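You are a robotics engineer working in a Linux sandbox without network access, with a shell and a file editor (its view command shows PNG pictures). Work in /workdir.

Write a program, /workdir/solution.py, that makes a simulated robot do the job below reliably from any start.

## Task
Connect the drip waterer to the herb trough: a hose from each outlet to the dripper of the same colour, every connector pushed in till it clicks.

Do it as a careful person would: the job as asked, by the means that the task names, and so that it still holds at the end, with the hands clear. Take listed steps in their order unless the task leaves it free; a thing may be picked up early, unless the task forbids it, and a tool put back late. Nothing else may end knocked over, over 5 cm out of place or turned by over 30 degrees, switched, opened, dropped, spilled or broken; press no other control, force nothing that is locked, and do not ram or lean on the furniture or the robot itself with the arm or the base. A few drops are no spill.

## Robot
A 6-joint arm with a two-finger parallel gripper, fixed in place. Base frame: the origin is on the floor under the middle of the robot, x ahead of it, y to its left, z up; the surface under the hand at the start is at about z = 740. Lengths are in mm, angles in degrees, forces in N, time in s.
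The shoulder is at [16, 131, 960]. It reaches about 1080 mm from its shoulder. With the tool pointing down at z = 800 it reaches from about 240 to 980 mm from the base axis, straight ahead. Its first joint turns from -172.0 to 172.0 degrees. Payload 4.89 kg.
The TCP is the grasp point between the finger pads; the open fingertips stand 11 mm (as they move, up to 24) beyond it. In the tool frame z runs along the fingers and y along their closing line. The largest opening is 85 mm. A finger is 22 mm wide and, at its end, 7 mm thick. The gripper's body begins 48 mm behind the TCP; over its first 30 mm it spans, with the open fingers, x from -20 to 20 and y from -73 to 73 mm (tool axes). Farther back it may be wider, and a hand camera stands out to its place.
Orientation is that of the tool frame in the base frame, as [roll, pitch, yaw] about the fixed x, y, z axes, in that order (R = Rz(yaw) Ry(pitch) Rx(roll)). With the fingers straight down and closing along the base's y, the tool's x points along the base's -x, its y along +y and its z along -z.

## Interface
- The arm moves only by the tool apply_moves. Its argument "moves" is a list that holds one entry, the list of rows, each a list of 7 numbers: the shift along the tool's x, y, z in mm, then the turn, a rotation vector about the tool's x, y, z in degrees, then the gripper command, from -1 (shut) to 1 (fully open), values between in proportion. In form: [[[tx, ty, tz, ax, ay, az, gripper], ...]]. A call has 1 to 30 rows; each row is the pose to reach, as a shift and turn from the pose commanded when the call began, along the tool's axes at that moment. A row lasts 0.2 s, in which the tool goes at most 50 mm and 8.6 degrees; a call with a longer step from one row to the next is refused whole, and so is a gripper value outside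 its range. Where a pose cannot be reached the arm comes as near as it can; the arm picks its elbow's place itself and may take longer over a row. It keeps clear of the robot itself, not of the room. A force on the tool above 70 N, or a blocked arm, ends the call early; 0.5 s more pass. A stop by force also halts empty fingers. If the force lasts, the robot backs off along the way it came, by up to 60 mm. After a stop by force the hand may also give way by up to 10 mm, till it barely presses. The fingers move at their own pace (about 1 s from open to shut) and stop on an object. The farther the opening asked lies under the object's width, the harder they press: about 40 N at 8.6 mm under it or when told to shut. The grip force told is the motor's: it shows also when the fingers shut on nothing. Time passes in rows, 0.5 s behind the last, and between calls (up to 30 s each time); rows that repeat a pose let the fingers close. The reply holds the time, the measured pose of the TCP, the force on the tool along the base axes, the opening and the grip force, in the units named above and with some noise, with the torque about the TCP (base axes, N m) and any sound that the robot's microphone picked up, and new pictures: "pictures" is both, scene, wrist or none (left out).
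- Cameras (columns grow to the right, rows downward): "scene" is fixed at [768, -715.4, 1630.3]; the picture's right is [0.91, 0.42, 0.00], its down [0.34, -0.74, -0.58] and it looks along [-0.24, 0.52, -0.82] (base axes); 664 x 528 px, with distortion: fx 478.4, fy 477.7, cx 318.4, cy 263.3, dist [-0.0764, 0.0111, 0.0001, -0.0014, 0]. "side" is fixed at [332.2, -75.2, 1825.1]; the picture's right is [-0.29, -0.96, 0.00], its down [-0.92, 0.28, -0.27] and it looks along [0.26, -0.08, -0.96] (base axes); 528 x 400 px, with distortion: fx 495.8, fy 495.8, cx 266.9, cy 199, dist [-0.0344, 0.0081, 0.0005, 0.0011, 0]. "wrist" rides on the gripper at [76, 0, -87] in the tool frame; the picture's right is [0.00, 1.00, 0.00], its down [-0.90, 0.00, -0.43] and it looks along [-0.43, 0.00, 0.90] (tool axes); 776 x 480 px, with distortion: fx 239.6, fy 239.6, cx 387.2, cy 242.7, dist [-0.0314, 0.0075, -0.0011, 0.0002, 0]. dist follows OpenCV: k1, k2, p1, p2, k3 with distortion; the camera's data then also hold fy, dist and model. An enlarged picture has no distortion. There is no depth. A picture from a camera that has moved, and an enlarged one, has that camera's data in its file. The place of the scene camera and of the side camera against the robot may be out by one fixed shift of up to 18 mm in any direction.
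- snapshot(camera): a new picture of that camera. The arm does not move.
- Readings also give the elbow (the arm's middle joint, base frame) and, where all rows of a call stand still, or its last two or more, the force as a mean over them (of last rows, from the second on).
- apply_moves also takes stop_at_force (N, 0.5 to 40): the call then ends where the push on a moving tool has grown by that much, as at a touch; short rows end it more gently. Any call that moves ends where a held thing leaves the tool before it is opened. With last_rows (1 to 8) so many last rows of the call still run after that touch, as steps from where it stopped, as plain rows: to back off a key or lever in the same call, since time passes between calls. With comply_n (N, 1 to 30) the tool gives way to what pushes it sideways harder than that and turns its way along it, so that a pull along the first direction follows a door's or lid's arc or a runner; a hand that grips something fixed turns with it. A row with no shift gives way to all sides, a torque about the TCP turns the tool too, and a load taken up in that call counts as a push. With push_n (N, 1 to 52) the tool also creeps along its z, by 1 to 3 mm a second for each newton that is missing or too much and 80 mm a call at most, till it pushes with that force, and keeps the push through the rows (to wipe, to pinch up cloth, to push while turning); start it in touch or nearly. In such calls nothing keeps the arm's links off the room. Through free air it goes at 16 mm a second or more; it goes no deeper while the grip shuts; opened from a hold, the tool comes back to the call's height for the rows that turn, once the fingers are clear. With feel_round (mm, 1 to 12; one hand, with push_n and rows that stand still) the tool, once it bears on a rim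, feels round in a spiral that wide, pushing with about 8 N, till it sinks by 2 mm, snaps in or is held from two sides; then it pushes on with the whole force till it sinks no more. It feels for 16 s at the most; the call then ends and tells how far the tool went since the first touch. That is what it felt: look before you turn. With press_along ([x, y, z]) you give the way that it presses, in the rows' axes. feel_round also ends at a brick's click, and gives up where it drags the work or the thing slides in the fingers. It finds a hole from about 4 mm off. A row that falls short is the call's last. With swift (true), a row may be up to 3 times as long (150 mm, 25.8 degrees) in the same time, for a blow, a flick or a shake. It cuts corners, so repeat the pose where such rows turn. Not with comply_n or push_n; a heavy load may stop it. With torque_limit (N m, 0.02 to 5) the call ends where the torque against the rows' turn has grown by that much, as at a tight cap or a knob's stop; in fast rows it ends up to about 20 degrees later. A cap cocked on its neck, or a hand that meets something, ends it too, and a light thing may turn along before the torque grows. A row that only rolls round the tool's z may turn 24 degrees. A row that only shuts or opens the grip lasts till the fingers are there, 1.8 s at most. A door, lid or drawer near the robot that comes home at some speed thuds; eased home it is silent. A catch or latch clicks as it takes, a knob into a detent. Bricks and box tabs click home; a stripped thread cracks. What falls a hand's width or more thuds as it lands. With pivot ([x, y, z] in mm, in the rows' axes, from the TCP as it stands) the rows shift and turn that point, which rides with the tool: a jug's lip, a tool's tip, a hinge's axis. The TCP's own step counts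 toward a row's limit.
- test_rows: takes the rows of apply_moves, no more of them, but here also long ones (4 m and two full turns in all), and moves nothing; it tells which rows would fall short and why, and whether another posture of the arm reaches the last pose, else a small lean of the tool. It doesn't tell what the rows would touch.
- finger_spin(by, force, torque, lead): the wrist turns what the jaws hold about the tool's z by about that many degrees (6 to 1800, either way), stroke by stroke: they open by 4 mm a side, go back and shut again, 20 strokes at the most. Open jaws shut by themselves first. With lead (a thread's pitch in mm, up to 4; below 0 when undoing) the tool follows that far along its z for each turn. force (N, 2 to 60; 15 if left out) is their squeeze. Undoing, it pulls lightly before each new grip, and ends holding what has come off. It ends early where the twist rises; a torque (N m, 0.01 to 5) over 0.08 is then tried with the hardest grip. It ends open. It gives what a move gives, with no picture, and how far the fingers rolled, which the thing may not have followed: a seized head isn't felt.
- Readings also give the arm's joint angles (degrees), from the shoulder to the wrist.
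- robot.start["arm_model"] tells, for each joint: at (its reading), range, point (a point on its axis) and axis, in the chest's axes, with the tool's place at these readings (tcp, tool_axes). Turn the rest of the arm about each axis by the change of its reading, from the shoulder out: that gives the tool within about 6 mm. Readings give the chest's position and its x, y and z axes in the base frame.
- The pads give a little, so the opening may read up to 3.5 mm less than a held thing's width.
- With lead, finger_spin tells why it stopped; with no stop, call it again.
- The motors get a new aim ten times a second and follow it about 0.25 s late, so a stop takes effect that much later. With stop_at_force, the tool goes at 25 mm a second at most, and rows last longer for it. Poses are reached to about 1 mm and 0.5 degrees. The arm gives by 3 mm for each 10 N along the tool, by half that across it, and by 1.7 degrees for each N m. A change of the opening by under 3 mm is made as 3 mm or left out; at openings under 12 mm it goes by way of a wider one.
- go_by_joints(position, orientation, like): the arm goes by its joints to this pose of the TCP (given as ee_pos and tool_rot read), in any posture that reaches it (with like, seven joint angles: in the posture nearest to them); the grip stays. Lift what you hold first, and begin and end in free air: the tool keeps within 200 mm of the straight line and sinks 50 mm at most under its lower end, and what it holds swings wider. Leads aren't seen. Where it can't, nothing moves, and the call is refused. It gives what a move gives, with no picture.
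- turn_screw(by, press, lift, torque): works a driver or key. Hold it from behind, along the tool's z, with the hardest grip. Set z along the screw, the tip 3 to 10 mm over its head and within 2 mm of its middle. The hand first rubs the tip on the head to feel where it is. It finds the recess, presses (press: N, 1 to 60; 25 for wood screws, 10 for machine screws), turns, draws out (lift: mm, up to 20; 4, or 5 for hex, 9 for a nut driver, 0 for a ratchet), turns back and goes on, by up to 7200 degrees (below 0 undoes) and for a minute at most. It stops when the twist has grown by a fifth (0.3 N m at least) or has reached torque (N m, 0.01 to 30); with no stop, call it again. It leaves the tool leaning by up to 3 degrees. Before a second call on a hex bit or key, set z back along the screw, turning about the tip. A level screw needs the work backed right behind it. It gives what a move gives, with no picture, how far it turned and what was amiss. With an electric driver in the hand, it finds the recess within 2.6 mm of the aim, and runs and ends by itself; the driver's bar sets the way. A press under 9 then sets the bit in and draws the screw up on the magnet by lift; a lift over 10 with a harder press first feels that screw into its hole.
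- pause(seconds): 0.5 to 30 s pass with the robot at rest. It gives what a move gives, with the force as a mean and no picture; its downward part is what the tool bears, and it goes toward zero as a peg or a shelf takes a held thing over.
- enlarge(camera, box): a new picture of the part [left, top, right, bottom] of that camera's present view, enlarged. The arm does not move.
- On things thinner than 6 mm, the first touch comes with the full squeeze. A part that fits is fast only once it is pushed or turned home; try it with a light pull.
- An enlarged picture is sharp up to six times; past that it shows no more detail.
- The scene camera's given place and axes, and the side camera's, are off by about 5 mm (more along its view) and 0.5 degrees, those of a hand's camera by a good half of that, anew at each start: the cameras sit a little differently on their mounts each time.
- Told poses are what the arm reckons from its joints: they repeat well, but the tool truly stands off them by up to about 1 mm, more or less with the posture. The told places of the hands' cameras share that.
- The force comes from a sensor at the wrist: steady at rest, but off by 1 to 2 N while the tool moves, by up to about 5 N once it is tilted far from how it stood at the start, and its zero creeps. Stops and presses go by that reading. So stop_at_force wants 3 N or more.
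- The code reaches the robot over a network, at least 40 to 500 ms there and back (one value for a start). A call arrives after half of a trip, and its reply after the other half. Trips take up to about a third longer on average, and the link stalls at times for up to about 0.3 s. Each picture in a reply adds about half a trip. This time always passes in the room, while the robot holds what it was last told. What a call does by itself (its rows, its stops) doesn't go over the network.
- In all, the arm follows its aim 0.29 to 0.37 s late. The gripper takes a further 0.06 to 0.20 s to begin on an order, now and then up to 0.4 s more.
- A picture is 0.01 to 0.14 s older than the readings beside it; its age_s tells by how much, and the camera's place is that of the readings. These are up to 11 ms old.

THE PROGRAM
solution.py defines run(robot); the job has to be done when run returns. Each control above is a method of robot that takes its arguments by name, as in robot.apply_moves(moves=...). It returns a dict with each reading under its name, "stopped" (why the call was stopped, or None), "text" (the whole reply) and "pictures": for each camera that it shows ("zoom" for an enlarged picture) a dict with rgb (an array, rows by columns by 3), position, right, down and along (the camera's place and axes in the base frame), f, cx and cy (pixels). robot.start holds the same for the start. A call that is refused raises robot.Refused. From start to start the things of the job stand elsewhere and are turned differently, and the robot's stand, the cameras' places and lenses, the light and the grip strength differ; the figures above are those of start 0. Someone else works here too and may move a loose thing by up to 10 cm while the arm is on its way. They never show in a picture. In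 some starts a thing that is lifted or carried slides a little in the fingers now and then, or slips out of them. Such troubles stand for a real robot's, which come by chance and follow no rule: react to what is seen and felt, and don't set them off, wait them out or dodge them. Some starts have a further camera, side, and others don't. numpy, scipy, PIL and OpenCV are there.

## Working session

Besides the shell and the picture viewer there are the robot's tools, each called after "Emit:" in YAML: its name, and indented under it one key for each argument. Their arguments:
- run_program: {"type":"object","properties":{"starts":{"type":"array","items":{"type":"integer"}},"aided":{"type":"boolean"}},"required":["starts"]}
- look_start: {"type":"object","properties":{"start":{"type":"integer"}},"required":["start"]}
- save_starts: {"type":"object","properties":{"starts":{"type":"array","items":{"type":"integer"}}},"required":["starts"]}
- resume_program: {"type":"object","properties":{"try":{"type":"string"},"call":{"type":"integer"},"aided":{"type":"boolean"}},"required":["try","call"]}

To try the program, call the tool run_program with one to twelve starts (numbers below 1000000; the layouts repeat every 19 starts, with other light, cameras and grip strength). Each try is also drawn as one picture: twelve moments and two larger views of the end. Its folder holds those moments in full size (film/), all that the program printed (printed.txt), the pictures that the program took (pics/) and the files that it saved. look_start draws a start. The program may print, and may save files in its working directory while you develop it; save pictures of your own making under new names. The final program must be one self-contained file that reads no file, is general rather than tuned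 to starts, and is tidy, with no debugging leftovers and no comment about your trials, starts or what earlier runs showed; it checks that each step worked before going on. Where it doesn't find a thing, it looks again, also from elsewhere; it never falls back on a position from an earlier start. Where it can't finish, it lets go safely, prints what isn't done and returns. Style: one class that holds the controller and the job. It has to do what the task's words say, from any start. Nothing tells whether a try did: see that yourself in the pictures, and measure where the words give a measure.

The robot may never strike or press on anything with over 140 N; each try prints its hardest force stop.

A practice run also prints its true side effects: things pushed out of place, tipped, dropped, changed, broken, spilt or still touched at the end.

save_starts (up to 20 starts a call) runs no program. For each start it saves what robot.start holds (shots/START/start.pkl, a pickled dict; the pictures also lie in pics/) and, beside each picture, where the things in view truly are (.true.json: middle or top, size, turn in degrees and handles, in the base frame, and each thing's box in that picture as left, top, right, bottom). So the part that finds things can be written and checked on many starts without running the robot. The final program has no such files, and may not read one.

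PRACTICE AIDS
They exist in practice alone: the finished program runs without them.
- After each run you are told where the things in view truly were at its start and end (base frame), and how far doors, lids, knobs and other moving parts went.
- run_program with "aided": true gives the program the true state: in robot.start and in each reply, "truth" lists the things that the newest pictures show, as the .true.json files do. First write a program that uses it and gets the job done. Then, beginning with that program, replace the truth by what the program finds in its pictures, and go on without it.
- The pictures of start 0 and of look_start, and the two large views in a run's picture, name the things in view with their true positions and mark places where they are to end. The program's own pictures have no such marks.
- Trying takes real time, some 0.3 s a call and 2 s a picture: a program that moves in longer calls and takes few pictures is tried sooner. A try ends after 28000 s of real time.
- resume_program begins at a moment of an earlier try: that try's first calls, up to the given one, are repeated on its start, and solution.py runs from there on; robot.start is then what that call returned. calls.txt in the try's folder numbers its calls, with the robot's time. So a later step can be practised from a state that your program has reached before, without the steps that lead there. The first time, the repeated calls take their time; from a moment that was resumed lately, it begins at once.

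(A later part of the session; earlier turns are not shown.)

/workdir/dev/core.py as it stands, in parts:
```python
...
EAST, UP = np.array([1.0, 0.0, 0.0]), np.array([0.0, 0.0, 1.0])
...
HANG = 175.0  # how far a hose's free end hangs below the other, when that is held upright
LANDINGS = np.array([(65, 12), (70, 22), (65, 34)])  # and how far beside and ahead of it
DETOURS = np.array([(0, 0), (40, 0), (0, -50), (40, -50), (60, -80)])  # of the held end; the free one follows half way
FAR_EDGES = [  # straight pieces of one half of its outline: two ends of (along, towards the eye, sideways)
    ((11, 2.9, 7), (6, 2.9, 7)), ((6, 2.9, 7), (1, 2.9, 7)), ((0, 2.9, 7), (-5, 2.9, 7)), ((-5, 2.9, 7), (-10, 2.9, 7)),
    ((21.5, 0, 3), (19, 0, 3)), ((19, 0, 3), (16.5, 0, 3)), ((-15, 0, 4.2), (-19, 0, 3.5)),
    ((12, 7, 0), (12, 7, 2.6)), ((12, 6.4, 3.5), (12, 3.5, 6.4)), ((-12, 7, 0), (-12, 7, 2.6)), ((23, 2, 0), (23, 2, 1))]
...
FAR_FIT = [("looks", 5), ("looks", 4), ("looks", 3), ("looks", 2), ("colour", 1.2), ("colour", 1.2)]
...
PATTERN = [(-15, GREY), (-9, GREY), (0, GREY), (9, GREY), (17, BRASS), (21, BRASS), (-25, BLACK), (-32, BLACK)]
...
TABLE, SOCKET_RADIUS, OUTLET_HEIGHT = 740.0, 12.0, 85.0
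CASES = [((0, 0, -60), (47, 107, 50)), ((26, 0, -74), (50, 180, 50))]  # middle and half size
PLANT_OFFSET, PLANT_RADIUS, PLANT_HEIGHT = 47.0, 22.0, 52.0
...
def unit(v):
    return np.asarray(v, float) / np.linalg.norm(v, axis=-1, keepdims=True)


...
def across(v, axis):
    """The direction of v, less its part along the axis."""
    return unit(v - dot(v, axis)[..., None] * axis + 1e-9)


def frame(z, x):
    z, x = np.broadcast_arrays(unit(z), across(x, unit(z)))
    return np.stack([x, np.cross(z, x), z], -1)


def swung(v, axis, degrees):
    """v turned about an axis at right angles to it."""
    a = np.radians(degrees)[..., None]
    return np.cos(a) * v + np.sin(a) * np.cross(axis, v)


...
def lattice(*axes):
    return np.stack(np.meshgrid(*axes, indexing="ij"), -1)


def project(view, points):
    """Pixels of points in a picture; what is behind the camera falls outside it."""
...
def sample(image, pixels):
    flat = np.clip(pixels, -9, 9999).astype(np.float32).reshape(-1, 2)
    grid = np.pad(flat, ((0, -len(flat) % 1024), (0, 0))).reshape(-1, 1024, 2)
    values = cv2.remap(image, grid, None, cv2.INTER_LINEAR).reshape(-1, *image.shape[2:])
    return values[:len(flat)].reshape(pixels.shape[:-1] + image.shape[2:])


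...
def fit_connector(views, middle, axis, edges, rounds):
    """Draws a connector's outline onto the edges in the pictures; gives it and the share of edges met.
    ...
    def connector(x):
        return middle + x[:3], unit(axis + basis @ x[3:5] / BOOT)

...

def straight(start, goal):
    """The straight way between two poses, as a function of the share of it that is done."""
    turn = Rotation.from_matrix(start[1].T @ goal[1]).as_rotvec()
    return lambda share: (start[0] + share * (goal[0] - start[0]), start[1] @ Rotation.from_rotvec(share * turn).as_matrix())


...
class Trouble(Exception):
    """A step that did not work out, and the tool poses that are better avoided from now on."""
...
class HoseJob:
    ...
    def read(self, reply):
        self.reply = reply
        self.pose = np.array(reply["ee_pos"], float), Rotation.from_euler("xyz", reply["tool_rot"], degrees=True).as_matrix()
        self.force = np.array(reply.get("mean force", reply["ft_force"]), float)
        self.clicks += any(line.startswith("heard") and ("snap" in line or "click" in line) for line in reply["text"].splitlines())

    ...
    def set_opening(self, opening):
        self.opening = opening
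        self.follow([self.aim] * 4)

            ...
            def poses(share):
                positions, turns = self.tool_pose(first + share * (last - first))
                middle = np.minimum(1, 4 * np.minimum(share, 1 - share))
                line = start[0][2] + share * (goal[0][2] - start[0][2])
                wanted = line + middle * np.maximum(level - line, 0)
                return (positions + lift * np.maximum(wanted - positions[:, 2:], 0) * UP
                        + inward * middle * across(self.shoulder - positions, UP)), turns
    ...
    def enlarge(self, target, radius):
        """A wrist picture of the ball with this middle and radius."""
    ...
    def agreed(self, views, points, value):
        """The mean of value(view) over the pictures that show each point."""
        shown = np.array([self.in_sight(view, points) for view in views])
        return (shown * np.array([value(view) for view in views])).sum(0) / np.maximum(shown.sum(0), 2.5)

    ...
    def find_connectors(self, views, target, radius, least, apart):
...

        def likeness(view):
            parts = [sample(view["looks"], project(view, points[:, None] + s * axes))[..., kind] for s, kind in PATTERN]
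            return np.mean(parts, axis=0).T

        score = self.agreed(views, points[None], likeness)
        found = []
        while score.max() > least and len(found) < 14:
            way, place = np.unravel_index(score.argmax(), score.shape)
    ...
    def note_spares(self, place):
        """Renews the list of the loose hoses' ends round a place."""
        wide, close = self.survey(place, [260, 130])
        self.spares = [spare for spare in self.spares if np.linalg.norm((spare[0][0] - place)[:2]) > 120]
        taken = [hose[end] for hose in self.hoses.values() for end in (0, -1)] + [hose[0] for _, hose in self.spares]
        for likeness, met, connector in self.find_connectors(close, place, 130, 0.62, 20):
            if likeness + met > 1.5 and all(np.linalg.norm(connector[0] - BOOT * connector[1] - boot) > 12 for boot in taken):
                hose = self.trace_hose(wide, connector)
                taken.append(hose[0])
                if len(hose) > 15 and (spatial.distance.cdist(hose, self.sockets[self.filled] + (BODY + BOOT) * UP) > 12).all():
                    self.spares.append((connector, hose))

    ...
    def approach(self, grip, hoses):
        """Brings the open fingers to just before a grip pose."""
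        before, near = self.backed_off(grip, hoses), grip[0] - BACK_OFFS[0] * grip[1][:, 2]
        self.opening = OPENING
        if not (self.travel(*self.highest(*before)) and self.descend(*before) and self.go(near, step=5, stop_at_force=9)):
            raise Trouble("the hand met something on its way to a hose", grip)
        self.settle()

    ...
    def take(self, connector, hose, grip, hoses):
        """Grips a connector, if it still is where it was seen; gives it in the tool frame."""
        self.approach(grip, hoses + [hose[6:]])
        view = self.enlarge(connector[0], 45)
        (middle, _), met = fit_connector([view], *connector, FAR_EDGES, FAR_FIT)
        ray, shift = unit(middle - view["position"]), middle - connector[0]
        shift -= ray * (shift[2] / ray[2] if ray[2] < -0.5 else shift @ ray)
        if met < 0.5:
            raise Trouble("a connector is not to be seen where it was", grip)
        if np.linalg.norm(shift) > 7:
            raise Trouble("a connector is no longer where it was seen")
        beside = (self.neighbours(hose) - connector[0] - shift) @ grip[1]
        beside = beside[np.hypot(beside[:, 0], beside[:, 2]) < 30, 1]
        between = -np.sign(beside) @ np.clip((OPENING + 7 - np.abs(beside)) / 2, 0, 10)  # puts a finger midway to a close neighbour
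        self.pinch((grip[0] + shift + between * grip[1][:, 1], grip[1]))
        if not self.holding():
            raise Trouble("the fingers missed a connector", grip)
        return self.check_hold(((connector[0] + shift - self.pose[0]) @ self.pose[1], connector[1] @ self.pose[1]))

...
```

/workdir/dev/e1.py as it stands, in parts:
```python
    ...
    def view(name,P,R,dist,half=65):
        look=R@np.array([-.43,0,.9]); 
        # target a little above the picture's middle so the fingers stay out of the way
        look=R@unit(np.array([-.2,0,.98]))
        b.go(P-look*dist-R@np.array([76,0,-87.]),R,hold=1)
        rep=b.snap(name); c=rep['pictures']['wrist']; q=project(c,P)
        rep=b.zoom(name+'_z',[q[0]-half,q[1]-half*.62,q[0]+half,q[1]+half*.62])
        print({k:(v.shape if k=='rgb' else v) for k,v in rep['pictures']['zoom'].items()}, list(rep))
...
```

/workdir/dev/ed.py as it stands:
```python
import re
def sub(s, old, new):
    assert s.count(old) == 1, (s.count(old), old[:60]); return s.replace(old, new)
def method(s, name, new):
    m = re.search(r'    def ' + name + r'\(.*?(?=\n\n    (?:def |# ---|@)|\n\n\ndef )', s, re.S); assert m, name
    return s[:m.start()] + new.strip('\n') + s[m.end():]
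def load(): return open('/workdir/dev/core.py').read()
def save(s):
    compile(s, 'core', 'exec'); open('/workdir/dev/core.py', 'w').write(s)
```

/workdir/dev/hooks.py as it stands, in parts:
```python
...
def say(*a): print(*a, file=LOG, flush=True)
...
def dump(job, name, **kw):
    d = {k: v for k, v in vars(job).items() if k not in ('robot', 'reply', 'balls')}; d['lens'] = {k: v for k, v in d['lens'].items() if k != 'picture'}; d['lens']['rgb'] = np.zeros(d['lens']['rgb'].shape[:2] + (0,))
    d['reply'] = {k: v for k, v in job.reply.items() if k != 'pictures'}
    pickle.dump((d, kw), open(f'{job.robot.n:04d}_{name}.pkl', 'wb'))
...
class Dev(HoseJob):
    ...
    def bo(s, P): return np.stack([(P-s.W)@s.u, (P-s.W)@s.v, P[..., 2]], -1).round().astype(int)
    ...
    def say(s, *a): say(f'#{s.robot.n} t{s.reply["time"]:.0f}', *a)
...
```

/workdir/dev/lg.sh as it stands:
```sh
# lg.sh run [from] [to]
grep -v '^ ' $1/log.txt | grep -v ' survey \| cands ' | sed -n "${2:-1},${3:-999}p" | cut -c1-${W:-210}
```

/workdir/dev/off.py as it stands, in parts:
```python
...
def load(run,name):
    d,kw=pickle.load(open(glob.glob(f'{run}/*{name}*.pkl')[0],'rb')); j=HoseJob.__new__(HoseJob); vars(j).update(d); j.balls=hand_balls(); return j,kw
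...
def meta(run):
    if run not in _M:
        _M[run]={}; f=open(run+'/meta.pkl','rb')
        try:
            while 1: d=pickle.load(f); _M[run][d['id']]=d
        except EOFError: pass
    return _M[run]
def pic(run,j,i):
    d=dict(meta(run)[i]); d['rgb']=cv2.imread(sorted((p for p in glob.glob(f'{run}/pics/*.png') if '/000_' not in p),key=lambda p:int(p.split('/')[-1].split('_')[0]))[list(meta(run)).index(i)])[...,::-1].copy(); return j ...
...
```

View /tmp/m.png

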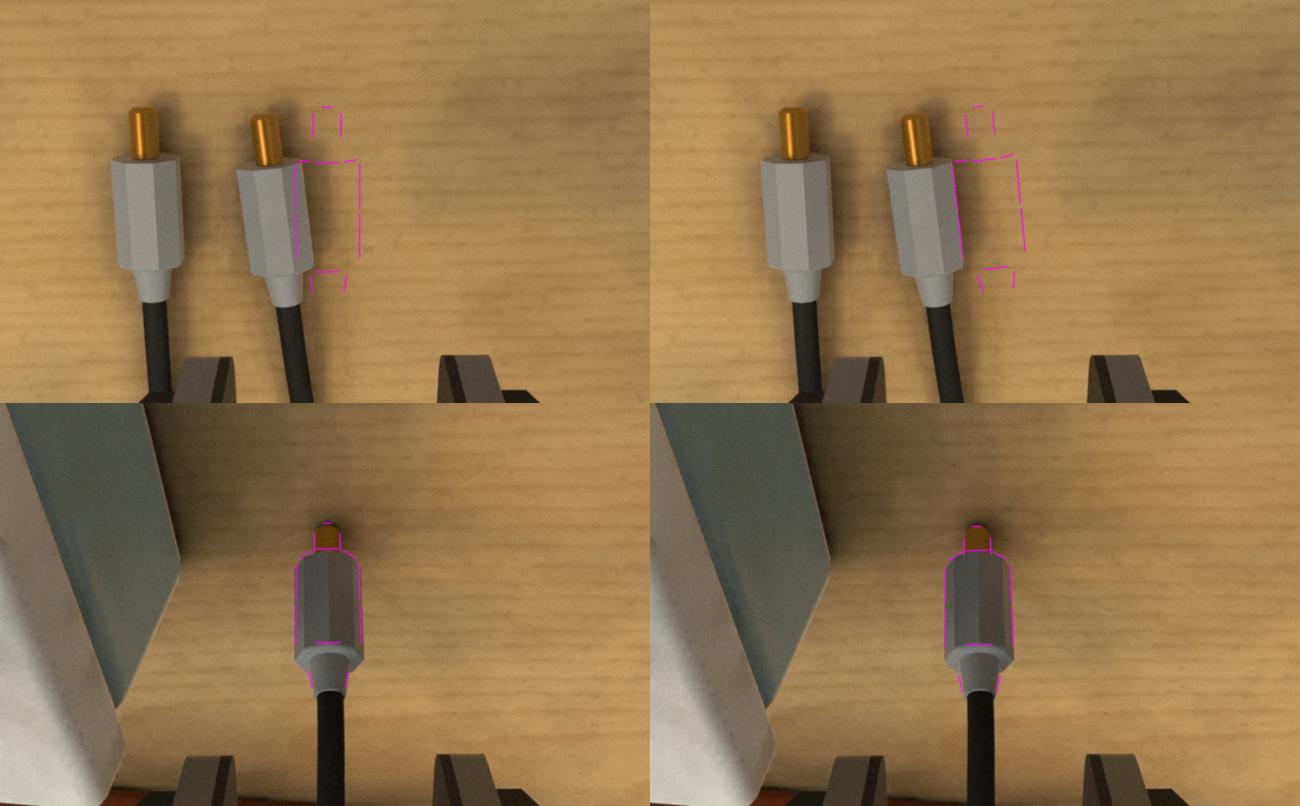

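```bash
cd /workdir; cat > /tmp/e.py <<'E'
exec(open('/workdir/dev/ed.py').read()); s=load()
s=sub(s,"LANDINGS = np.array([(65, 12), (70, 22), (65, 34)])","LANDINGS = np.array([(67, 21), (65, 32), (60, 43)])")
s=sub(s,"((26, 0, -74), (50, 180, 50))","((26, 0, -74), (49, 178, 50))")
s=sub(s,'''def straight(start, goal):''','''def likeness(view, middles, axes):
    """How much a picture looks as if connectors lay there: grey body, brass tip and black hose."""
    return np.mean([sample(view["looks"], project(view, middles + s * axes))[..., kind] for s, kind in PATTERN], axis=0)


def refit_connector(view, middle, axis):
    """A connector's shift from where it was seen before, by one picture, and whether it shows there at all."""
    ray, steps = unit(middle - view["position"]), np.arange(-20, 21)
    shifts = lattice(steps, steps, [0]).reshape(-1, 3) @ frame(ray, axis).T
    axes = swung(axis, across(ray, axis), np.arange(-16, 17, 4))
    score = sum(likeness(view, middle + shifts[:, None] + aside * unit(np.cross(ray, axis)), axes) for aside in (-1.5, 1.5)) / 2
    best, way = np.unravel_index((score - 0.005 * np.linalg.norm(shifts, axis=1)[:, None]).argmax(), score.shape)
    (found, _), met = fit_connector([view], middle + shifts[best], axes[way], FAR_EDGES, FAR_FIT[2:])
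    ray, shift = unit(found - view["position"]), found - middle
    return shift - ray * (shift[2] / ray[2] if ray[2] < -0.5 else shift @ ray), met, score[best, way]


def straight(start, goal):''')
s=sub(s,'''
        def likeness(view):
            parts = [sample(view["looks"], project(view, points[:, None] + s * axes))[..., kind] for s, kind in PATTERN]
            return np.mean(parts, axis=0).T

        score = self.agreed(views, points[None], likeness)
''','''        score = self.agreed(views, points[None], lambda view: likeness(view, points, axes[:, None]))
''')
s=s.replace("for likeness, met, connector in","for alike, met, connector in").replace("if likeness + met > 1.5","if alike + met > 1.5")
save(s)
E
python3 /tmp/e.py; cat > dev/t19.py <<'E'
exec(open('/workdir/dev/off.py').read())
for f in sorted(sum((glob.glob(f'runs/{r}_*/*approach.pkl') for r in sys.argv[1:]),[])):
    run,n=f.rsplit('/',1); n=n[:4]; j,kw=load(run,n+'_approach'); v=pic(run,j,kw['pic'])
    cs=[c for c,h in j.spares if np.linalg.norm(c[0]-kw['target'])<1]
    if not cs:
        g=[p for p in sorted(glob.glob(run+'/*plan2.pkl')) if p.split('/')[-1][:4]<n][-1]; k=pickle.load(open(g,'rb'))[1]; cs=[k['con'] if 'con' in k else k['ends'][0][0]]
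    c=cs[0]; (m,_),met0=fit_connector([v],*c,FAR_EDGES,FAR_FIT); ray,s0=unit(m-v['position']),m-c[0]; s0-=ray*(s0[2]/ray[2] if ray[2]<-.5 else s0@ray)
    s1,met,sc=refit_connector(v,*c)
    tr=[np.array(t['centre'])-1.5*c[1]-c[0] for t in meta(run)[kw['pic']]['truth'] or [] if t['name']=='hose connector']; t=min(tr,key=np.linalg.norm)
    T=j.pose[1]
    if np.linalg.norm(s1-s0)>1.2 or np.linalg.norm(t)>4.5 or met<.75 or sc<.6: print(run[5:],n,'true',t@T,'old',s0@T,'%.2f'%met0,'new',s1@T,'%.2f %.2f'%(met,sc))
    else: print('.',end='')
E
OMP_NUM_THREADS=1 python3 dev/t19.py 013 014
```

```text
........013_start38 0636 true [-2.1  4.5 -1.5] old [5.1 4.5 7.3] 0.77 new [-1.3  5.4 -1.9] 1.00 0.98
.......013_start40 0746 true [-2.1  0.3 -5.8] old [ 7.8  0.7 -3.4] 0.82 new [-9.   0.4  4.2] 1.00 0.99
013_start40 0830 true [ 0.9 -0.3 -0.3] old [-1.8  0.   0.8] 1.00 new [-2.9  0.   1.3] 0.91 0.99
............................013_start45 0359 true [-1.4 -7.7 -0.2] old [-1.8  4.5 -2.6] 0.64 new [-0.7 -7.5 -1. ] 1.00 1.00
.........013_start46 0673 true [ 0.2 -6.5  3.2] old [ 0.8 -6.2  0.1] 1.00 new [ 0.8 -6.2  0.1] 1.00 0.99
..013_start46 1081 true [-0.7 13.7 -0.1] old [-17.1   0.4 -20.3] 0.73 new [-0.7 13.1 -0.9] 1.00 0.99
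....013_start47 0363 true [-2.  -6.6  0.3] old [1.  0.  0.6] 0.82 new [-1.  -6.5 -0.7] 1.00 1.00
...013_start47 0657 true [-0.3  8.1 -1.2] old [0.  7.1 0. ] 0.59 new [-0.7  8.  -1. ] 1.00 1.00
...........013_start49 0755 true [-2.6 19.5  0.1] old [-0.6  5.  -0.5] 0.73 new [-1.4 19.  -1.2] 1.00 0.97
.........013_start53 0366 true [-0.4  0.5  7.9] old [ 2.2 -0.   1.4] 1.00 new [ 2.2 -0.1  1.4] 1.00 0.98
............013_start55 0644 true [ 4.9  4.1 -3.2] old [-1.2  4.1  0.5] 0.82 new [-1.7  2.8  0.1] 0.77 0.74
013_start55 0743 true [ 1.2 -0.6  0.2] old [ 0.4 -0.8  0.5] 0.95 new [-0.9 -0.8  0.2] 0.95 0.82
013_start55 0835 true [ 1.2  0.3 -0.1] old [ 1.1 -0.2  0.1] 0.59 new [ 0.8 -0.3  0.1] 0.68 0.75
....014_start57 0316 true [-1.5 -3.2  2.9] old [-1.  -2.1 -1. ] 1.00 new [-1.  -2.1 -1. ] 1.00 0.99
...........014_start59 0565 true [-2.7  1.6  4.6] old [-0.4  2.1 -0.3] 1.00 new [-0.4  2.1 -0.3] 1.00 1.00
.......014_start60 0322 true [-0.7 -7.   0.7] old [-0.5  1.6 -0.7] 0.59 new [-0.1 -6.7 -0.1] 1.00 1.00
.......................014_start64 0563 true [-2.1 13.6  0.2] old [-15.8   0.2 -23. ] 0.73 new [-1.1 13.1 -1.5] 1.00 0.96
..........................014_start68 0328 true [-2.5 -7.1  0.3] old [1.1 0.4 0.5] 0.73 new [-1.1 -6.3 -0.5] 1.00 1.00
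...................014_start74 0323 true [ -0.4 -12.   -0.3] old [0.4 2.6 0.1] 0.73 new [ -1.1 -11.5  -0.2] 1.00 0.98
......
```

```bash
cd /workdir; cat > /tmp/e.py <<'E'
exec(open('/workdir/dev/ed.py').read()); s=load()
s=sub(s,'''    """A connector's shift from where it was seen before, by one picture, and whether it shows there at all."""''','''    """A connector's shift from where it was seen before, by one picture; None if it does not show near there."""''')
s=sub(s,'''    return shift - ray * (shift[2] / ray[2] if ray[2] < -0.5 else shift @ ray), met, score[best, way]
''','''    if met < 0.5 or score[best, way] < 0.5:
        return None
    return shift - ray * (shift[2] / ray[2] if ray[2] < -0.5 else shift @ ray)
''')
s=sub(s,'''        view = self.enlarge(connector[0], 45)
        (middle, _), met = fit_connector([view], *connector, FAR_EDGES, FAR_FIT)
        ray, shift = unit(middle - view["position"]), middle - connector[0]
        shift -= ray * (shift[2] / ray[2] if ray[2] < -0.5 else shift @ ray)
        if met < 0.5:
''','''        shift = refit_connector(self.enlarge(connector[0], 45), *connector)
        if shift is None:
''')
s=sub(s,"if np.linalg.norm(shift) > 7:\n            raise Trouble(\"a connector is no","if np.linalg.norm(shift) > 9:\n            raise Trouble(\"a connector is no")
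save(s)
E
python3 /tmp/e.py; grep -n 'def take' -A18 dev/core.py; grep -h 'dtip' runs/014_*/log.txt | awk -F'dtip' '{print $2}' | tr -d '[]' | awk '{d=sqrt($1*$1+$2*$2+$3*$3); if (d>3) print}' | head -30; python3 - <<'E'
import pickle
d=pickle.load(open('/workdir/shots/0/start.pkl','rb')); print(d.keys()); print(d['text'][:1500])
E
```

```text
1021:    def take(self, connector, hose, grip, hoses):
1022-        """Grips a connector, if it still is where it was seen; gives it in the tool frame."""
1023-        self.approach(grip, hoses + [hose[6:]])
1024-        shift = refit_connector(self.enlarge(connector[0], 45), *connector)
1025-        if shift is None:
1026-            raise Trouble("a connector is not to be seen where it was", grip)
1027-        if np.linalg.norm(shift) > 9:
1028-            raise Trouble("a connector is no longer where it was seen")
1029-        beside = (self.neighbours(hose) - connector[0] - shift) @ grip[1]
1030-        beside = beside[np.hypot(beside[:, 0], beside[:, 2]) < 30, 1]
1031-        between = -np.sign(beside) @ np.clip((OPENING + 7 - np.abs(beside)) / 2, 0, 10)  # puts a finger midway to a close neighbour
1032-        self.pinch((grip[0] + shift + between * grip[1][:, 1], grip[1]))
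1033-        if not self.holding():
1034-            raise Trouble("the fingers missed a connector", grip)
1035-        return self.check_hold(((connector[0] + shift - self.pose[0]) @ self.pose[1], connector[1] @ self.pose[1]))
1036-
1037-    def lay_aside(self, colour, connector, hose, shift):
1038-        """Shifts a loose end, held by its connector or else by its hose; tells whether there was a hold for it."""
1039-        holds = [(0, connector)] + [(i, (hose[i], unit(hose[i - 1] - hose[i + 1]))) for i in (6, 12, 18) if i + 1 < len(hose)]
 -1.2  0.3  3.5 met 0.95 err 0. 0. 1. tilt 90
  5.4  0.7 -1.2 met 0.86 err -1.  1.  2. tilt 5
 -2.8 -0.6  5.1 met 0.82 err  4. -2. -1. tilt 1
  1.9  0.3 -4.1 met 0.82 err -0. -0.  1. tilt 3
  2.3  0.3 -2.6 met 0.82 err -0. -1.  3. tilt 17
 -3.1  0.   1.7 met 0.86 err -0.  0.  1. tilt 1
dict_keys(['stopped', 'text', 'time', 'ee_pos', 'tool_rot', 'ft_force', 'torque', 'width', 'finger_force', 'joint angles', 'elbow', 'chest position', 'chest axes', 'pictures', 'arm_model'])
time: 0.0
ee_pos: [527.2, 299.8, 1044.8]
tool_rot: [179.9, -0.2, -179.9]
ft_force: [0.0, 0.0, 0.0]
torque: [0.0, 0.0, 0.0]
width: 85.2
finger_force: 0.0
joint angles: [18.7, 7.9, 0.0, 95.9, 103.7, 89.9, 18.6]
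elbow: [113.1, 25.0, 1380.8]
chest position: [0.1, -0.1, 960.1]
chest axes: [[1.0, 0.0, 0.0], [0.0, 1.0, 0.0], [0.0, 0.0, 1.0]]
```

```bash
cd /workdir; cat > dev/faults.py <<'E'

# ======================= fault injection (development only)
CAP = 12; TMAX = 5000
class Faulty(Dev):
    def __init__(s, robot):
        super().__init__(robot); s.rng = np.random.default_rng(int(robot.start['pictures']['wrist']['rgb'].sum()))
        s.drop_at, s.move_at, s.kind = s.rng.integers(10), s.rng.integers(7), s.rng.integers(3); s.carries = s.plans = 0; s.cut = None
        s.say('FAULTS drop', s.drop_at, 'move', s.move_at, s.kind)
    def carry(s, *a, **k):
        if s.carries == s.drop_at: s.cut = s.rng.uniform(.1, 1)
        s.carries += 1; super().carry(*a, **k)
    def follow(s, poses, **k):
        if s.cut is None: return super().follow(poses, **k)
        cut, s.cut = s.cut, None; super().follow(poses[:int(len(poses) * cut) + 1], **k); s.say('FAULT drop at', s.bo(s.pose[0]), '%.2f' % cut)
        s.set_opening(22); s.follow([s.aim] * 4); s.set_opening(0); s.reply = dict(s.reply, stopped='lost'); s.aim = s.pose; return False
    def choose(s, colour, ends, planner):
        if s.plans == s.move_at:
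            d = s.rng.uniform(30, 100) * swung(EAST, UP, np.array(s.rng.uniform(0, 360)))
            if s.kind == 2 and planner.__name__ == 'plan_first':
                s.spares = ends = [((c[0] + d, c[1]), h + d) for c, h in ends]; s.say('FAULT spares', s.bo(s.W + d)[:2])
            else:
                row = s.kind % 2; d -= s.u * max((d @ s.u) * (1 - 2 * row) - 20, 0) * (1 - 2 * row); m = s.sockets[row].mean(0)
                s.sockets[row] = m + d + swung(s.sockets[row] - m, UP, np.array(s.rng.uniform(-10, 10))); s.say('FAULT row', row, s.bo(s.W + d)[:2])
        s.plans += 1
        return super().choose(colour, ends, planner)
Dev = Faulty
E
sed -i 's/^CAP = 5$/CAP = 8; TMAX = 4000/; s/s.reply\[.time.\] > 2700/s.reply["time"] > TMAX/' dev/hooks.py; grep -n 'TMAX' dev/hooks.py | cut -c1-150
sed -i "s/if k not in ('robot', 'reply', 'balls')/if k not in ('robot', 'reply', 'balls', 'rng')/" dev/hooks.py
cat > dev/lg2.sh <<'E'
for r in "$@"; do echo $r; W=170 sh /workdir/dev/lg.sh $r | grep 'PLAN\|TROUBLE\|STOP\|LAY\|END\|FAULT\|ROW\|CRASH\|CAPPED\|Error\|CLICK after [2-9][0-9]' | sed 's/^#\([0-9]*\) t[0-9]* /\1 /; s/PLAN1 //; s/PLAN2 [a-z]* [OD] from/   >/; s/  */ /g; s/lean /l/; s/cost /c/; s/detour /d/; s/from //; s/ 75[0-9]\]/]/; s/stopped in row.*//; s/land \[[^]]*\] //; s/\[ /[/g' | paste -sd'|' | cut -c1-${C:-2200}; done
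E
cp dev/core.py dev/core_v6.py; cat dev/core.py dev/hooks.py dev/faults.py > solution.py; python3 -c "import ast;ast.parse(open('solution.py').read())"
export OMP_NUM_THREADS=1; (python3 dev/t9.py 0 3 9 > /tmp/a.txt &  python3 dev/t9.py 5 8 7 > /tmp/b.txt; wait); cat /tmp/a.txt /tmp/b.txt
```

```text
7:CAP = 8; TMAX = 4000
69:        if s.bad >= CAP or s.reply["time"] > TMAX: s.inspect(); raise KeyboardInterrupt
L 0 | y D v244 l35 h-62 d40 (102,-138) c64 > g49 h-32 c9| b D v-221 l35 h-2 d0 (191,-205) c36 > g47 h-2 c19| p O v-311 l50 h-2 d0 (30,-145) c47 > g35 h-32 c55| r O v364 l35 h-2 d0 (34,143) c35 > g-38 h-47 c17| g D v284 l30 h-2 d0 (195,203) c49 > g-96 h13 c25* 36s
L 3 | y D v244 l35 h-62 d40 (102,-138) c65 > g49 h-32 c8| b D v-221 l35 h-2 d0 (191,-205) c29 > g93 h-2 c18| p O v-311 l35 h-2 d0 (30,-145) c37 > g146 h-47 c37*| r O v364 l40 h-2 d0 (34,143) c39 > g-38 h-62 c18| g D v284 l40 h-2 d0 (195,203) c82 > g-51 h13 c30* 39s
L 9 | y D v244 l35 h-55 d40 (110,-144) c65 > g45 h-40 c9| b D v-221 l55 h-10 d0 (181,-209) c41* > g39 h-10 c19*| p O v-351 l60 h95 d0 (-66,-53) c124* > g-22 h-40 c33| r O v364 l35 h-10 d0 (43,137) c34 > g-46 h-40 c16| g D v284 l60 h-10 d0 (204,197) c49 > g-94 h5 c30* 39s
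L 5 | y D v244 l35 h-58 d40 (107,-142) c68 > g42 h-43 c9| b D v-221 l65 h2 d40 (196,-223) c65* > g33 h-13 c18*| p O v-311 l75 h2 d0 (35,-143) c61* > g39 h-28 c55| r O v364 l40 h-13 d0 (45,135) c41 > g-49 h-43 c18| g D v284 l60 h-13 d0 (206,195) c52 > g-96 h2 c30* 34s
L 8 | y D v244 l35 h-63 d40 (101,-137) c64 > g48 h-33 c9| b D v-221 l50 h-3 d0 (190,-205) c37 > g46 h-3 c19| p O v-311 l60 h-3 d0 (29,-145) c48 > g33 h-33 c55| r O v364 l40 h-3 d0 (35,142) c39 > g-39 h-48 c17| g D v284 l65 h-3 d0 (196,202) c52 > g-64 h12 c29* 33s
L 7 | y D v244 l35 h-60 d40 (104,-139) c65* > g62 h75 c15| b D v-221 l35 h0 d0 (193,-204) c28* > g116 h75 c16| p O v-311 l35 h60 d64 (76,-116) c127 > g74 h-30 c57| r O v364 l40 h-45 d40 (82,116) c70 > g-80 h-60 c50| g D v284 l30 h0 d0 (193,204) c55 > g-127 h-75 c62 32s
```

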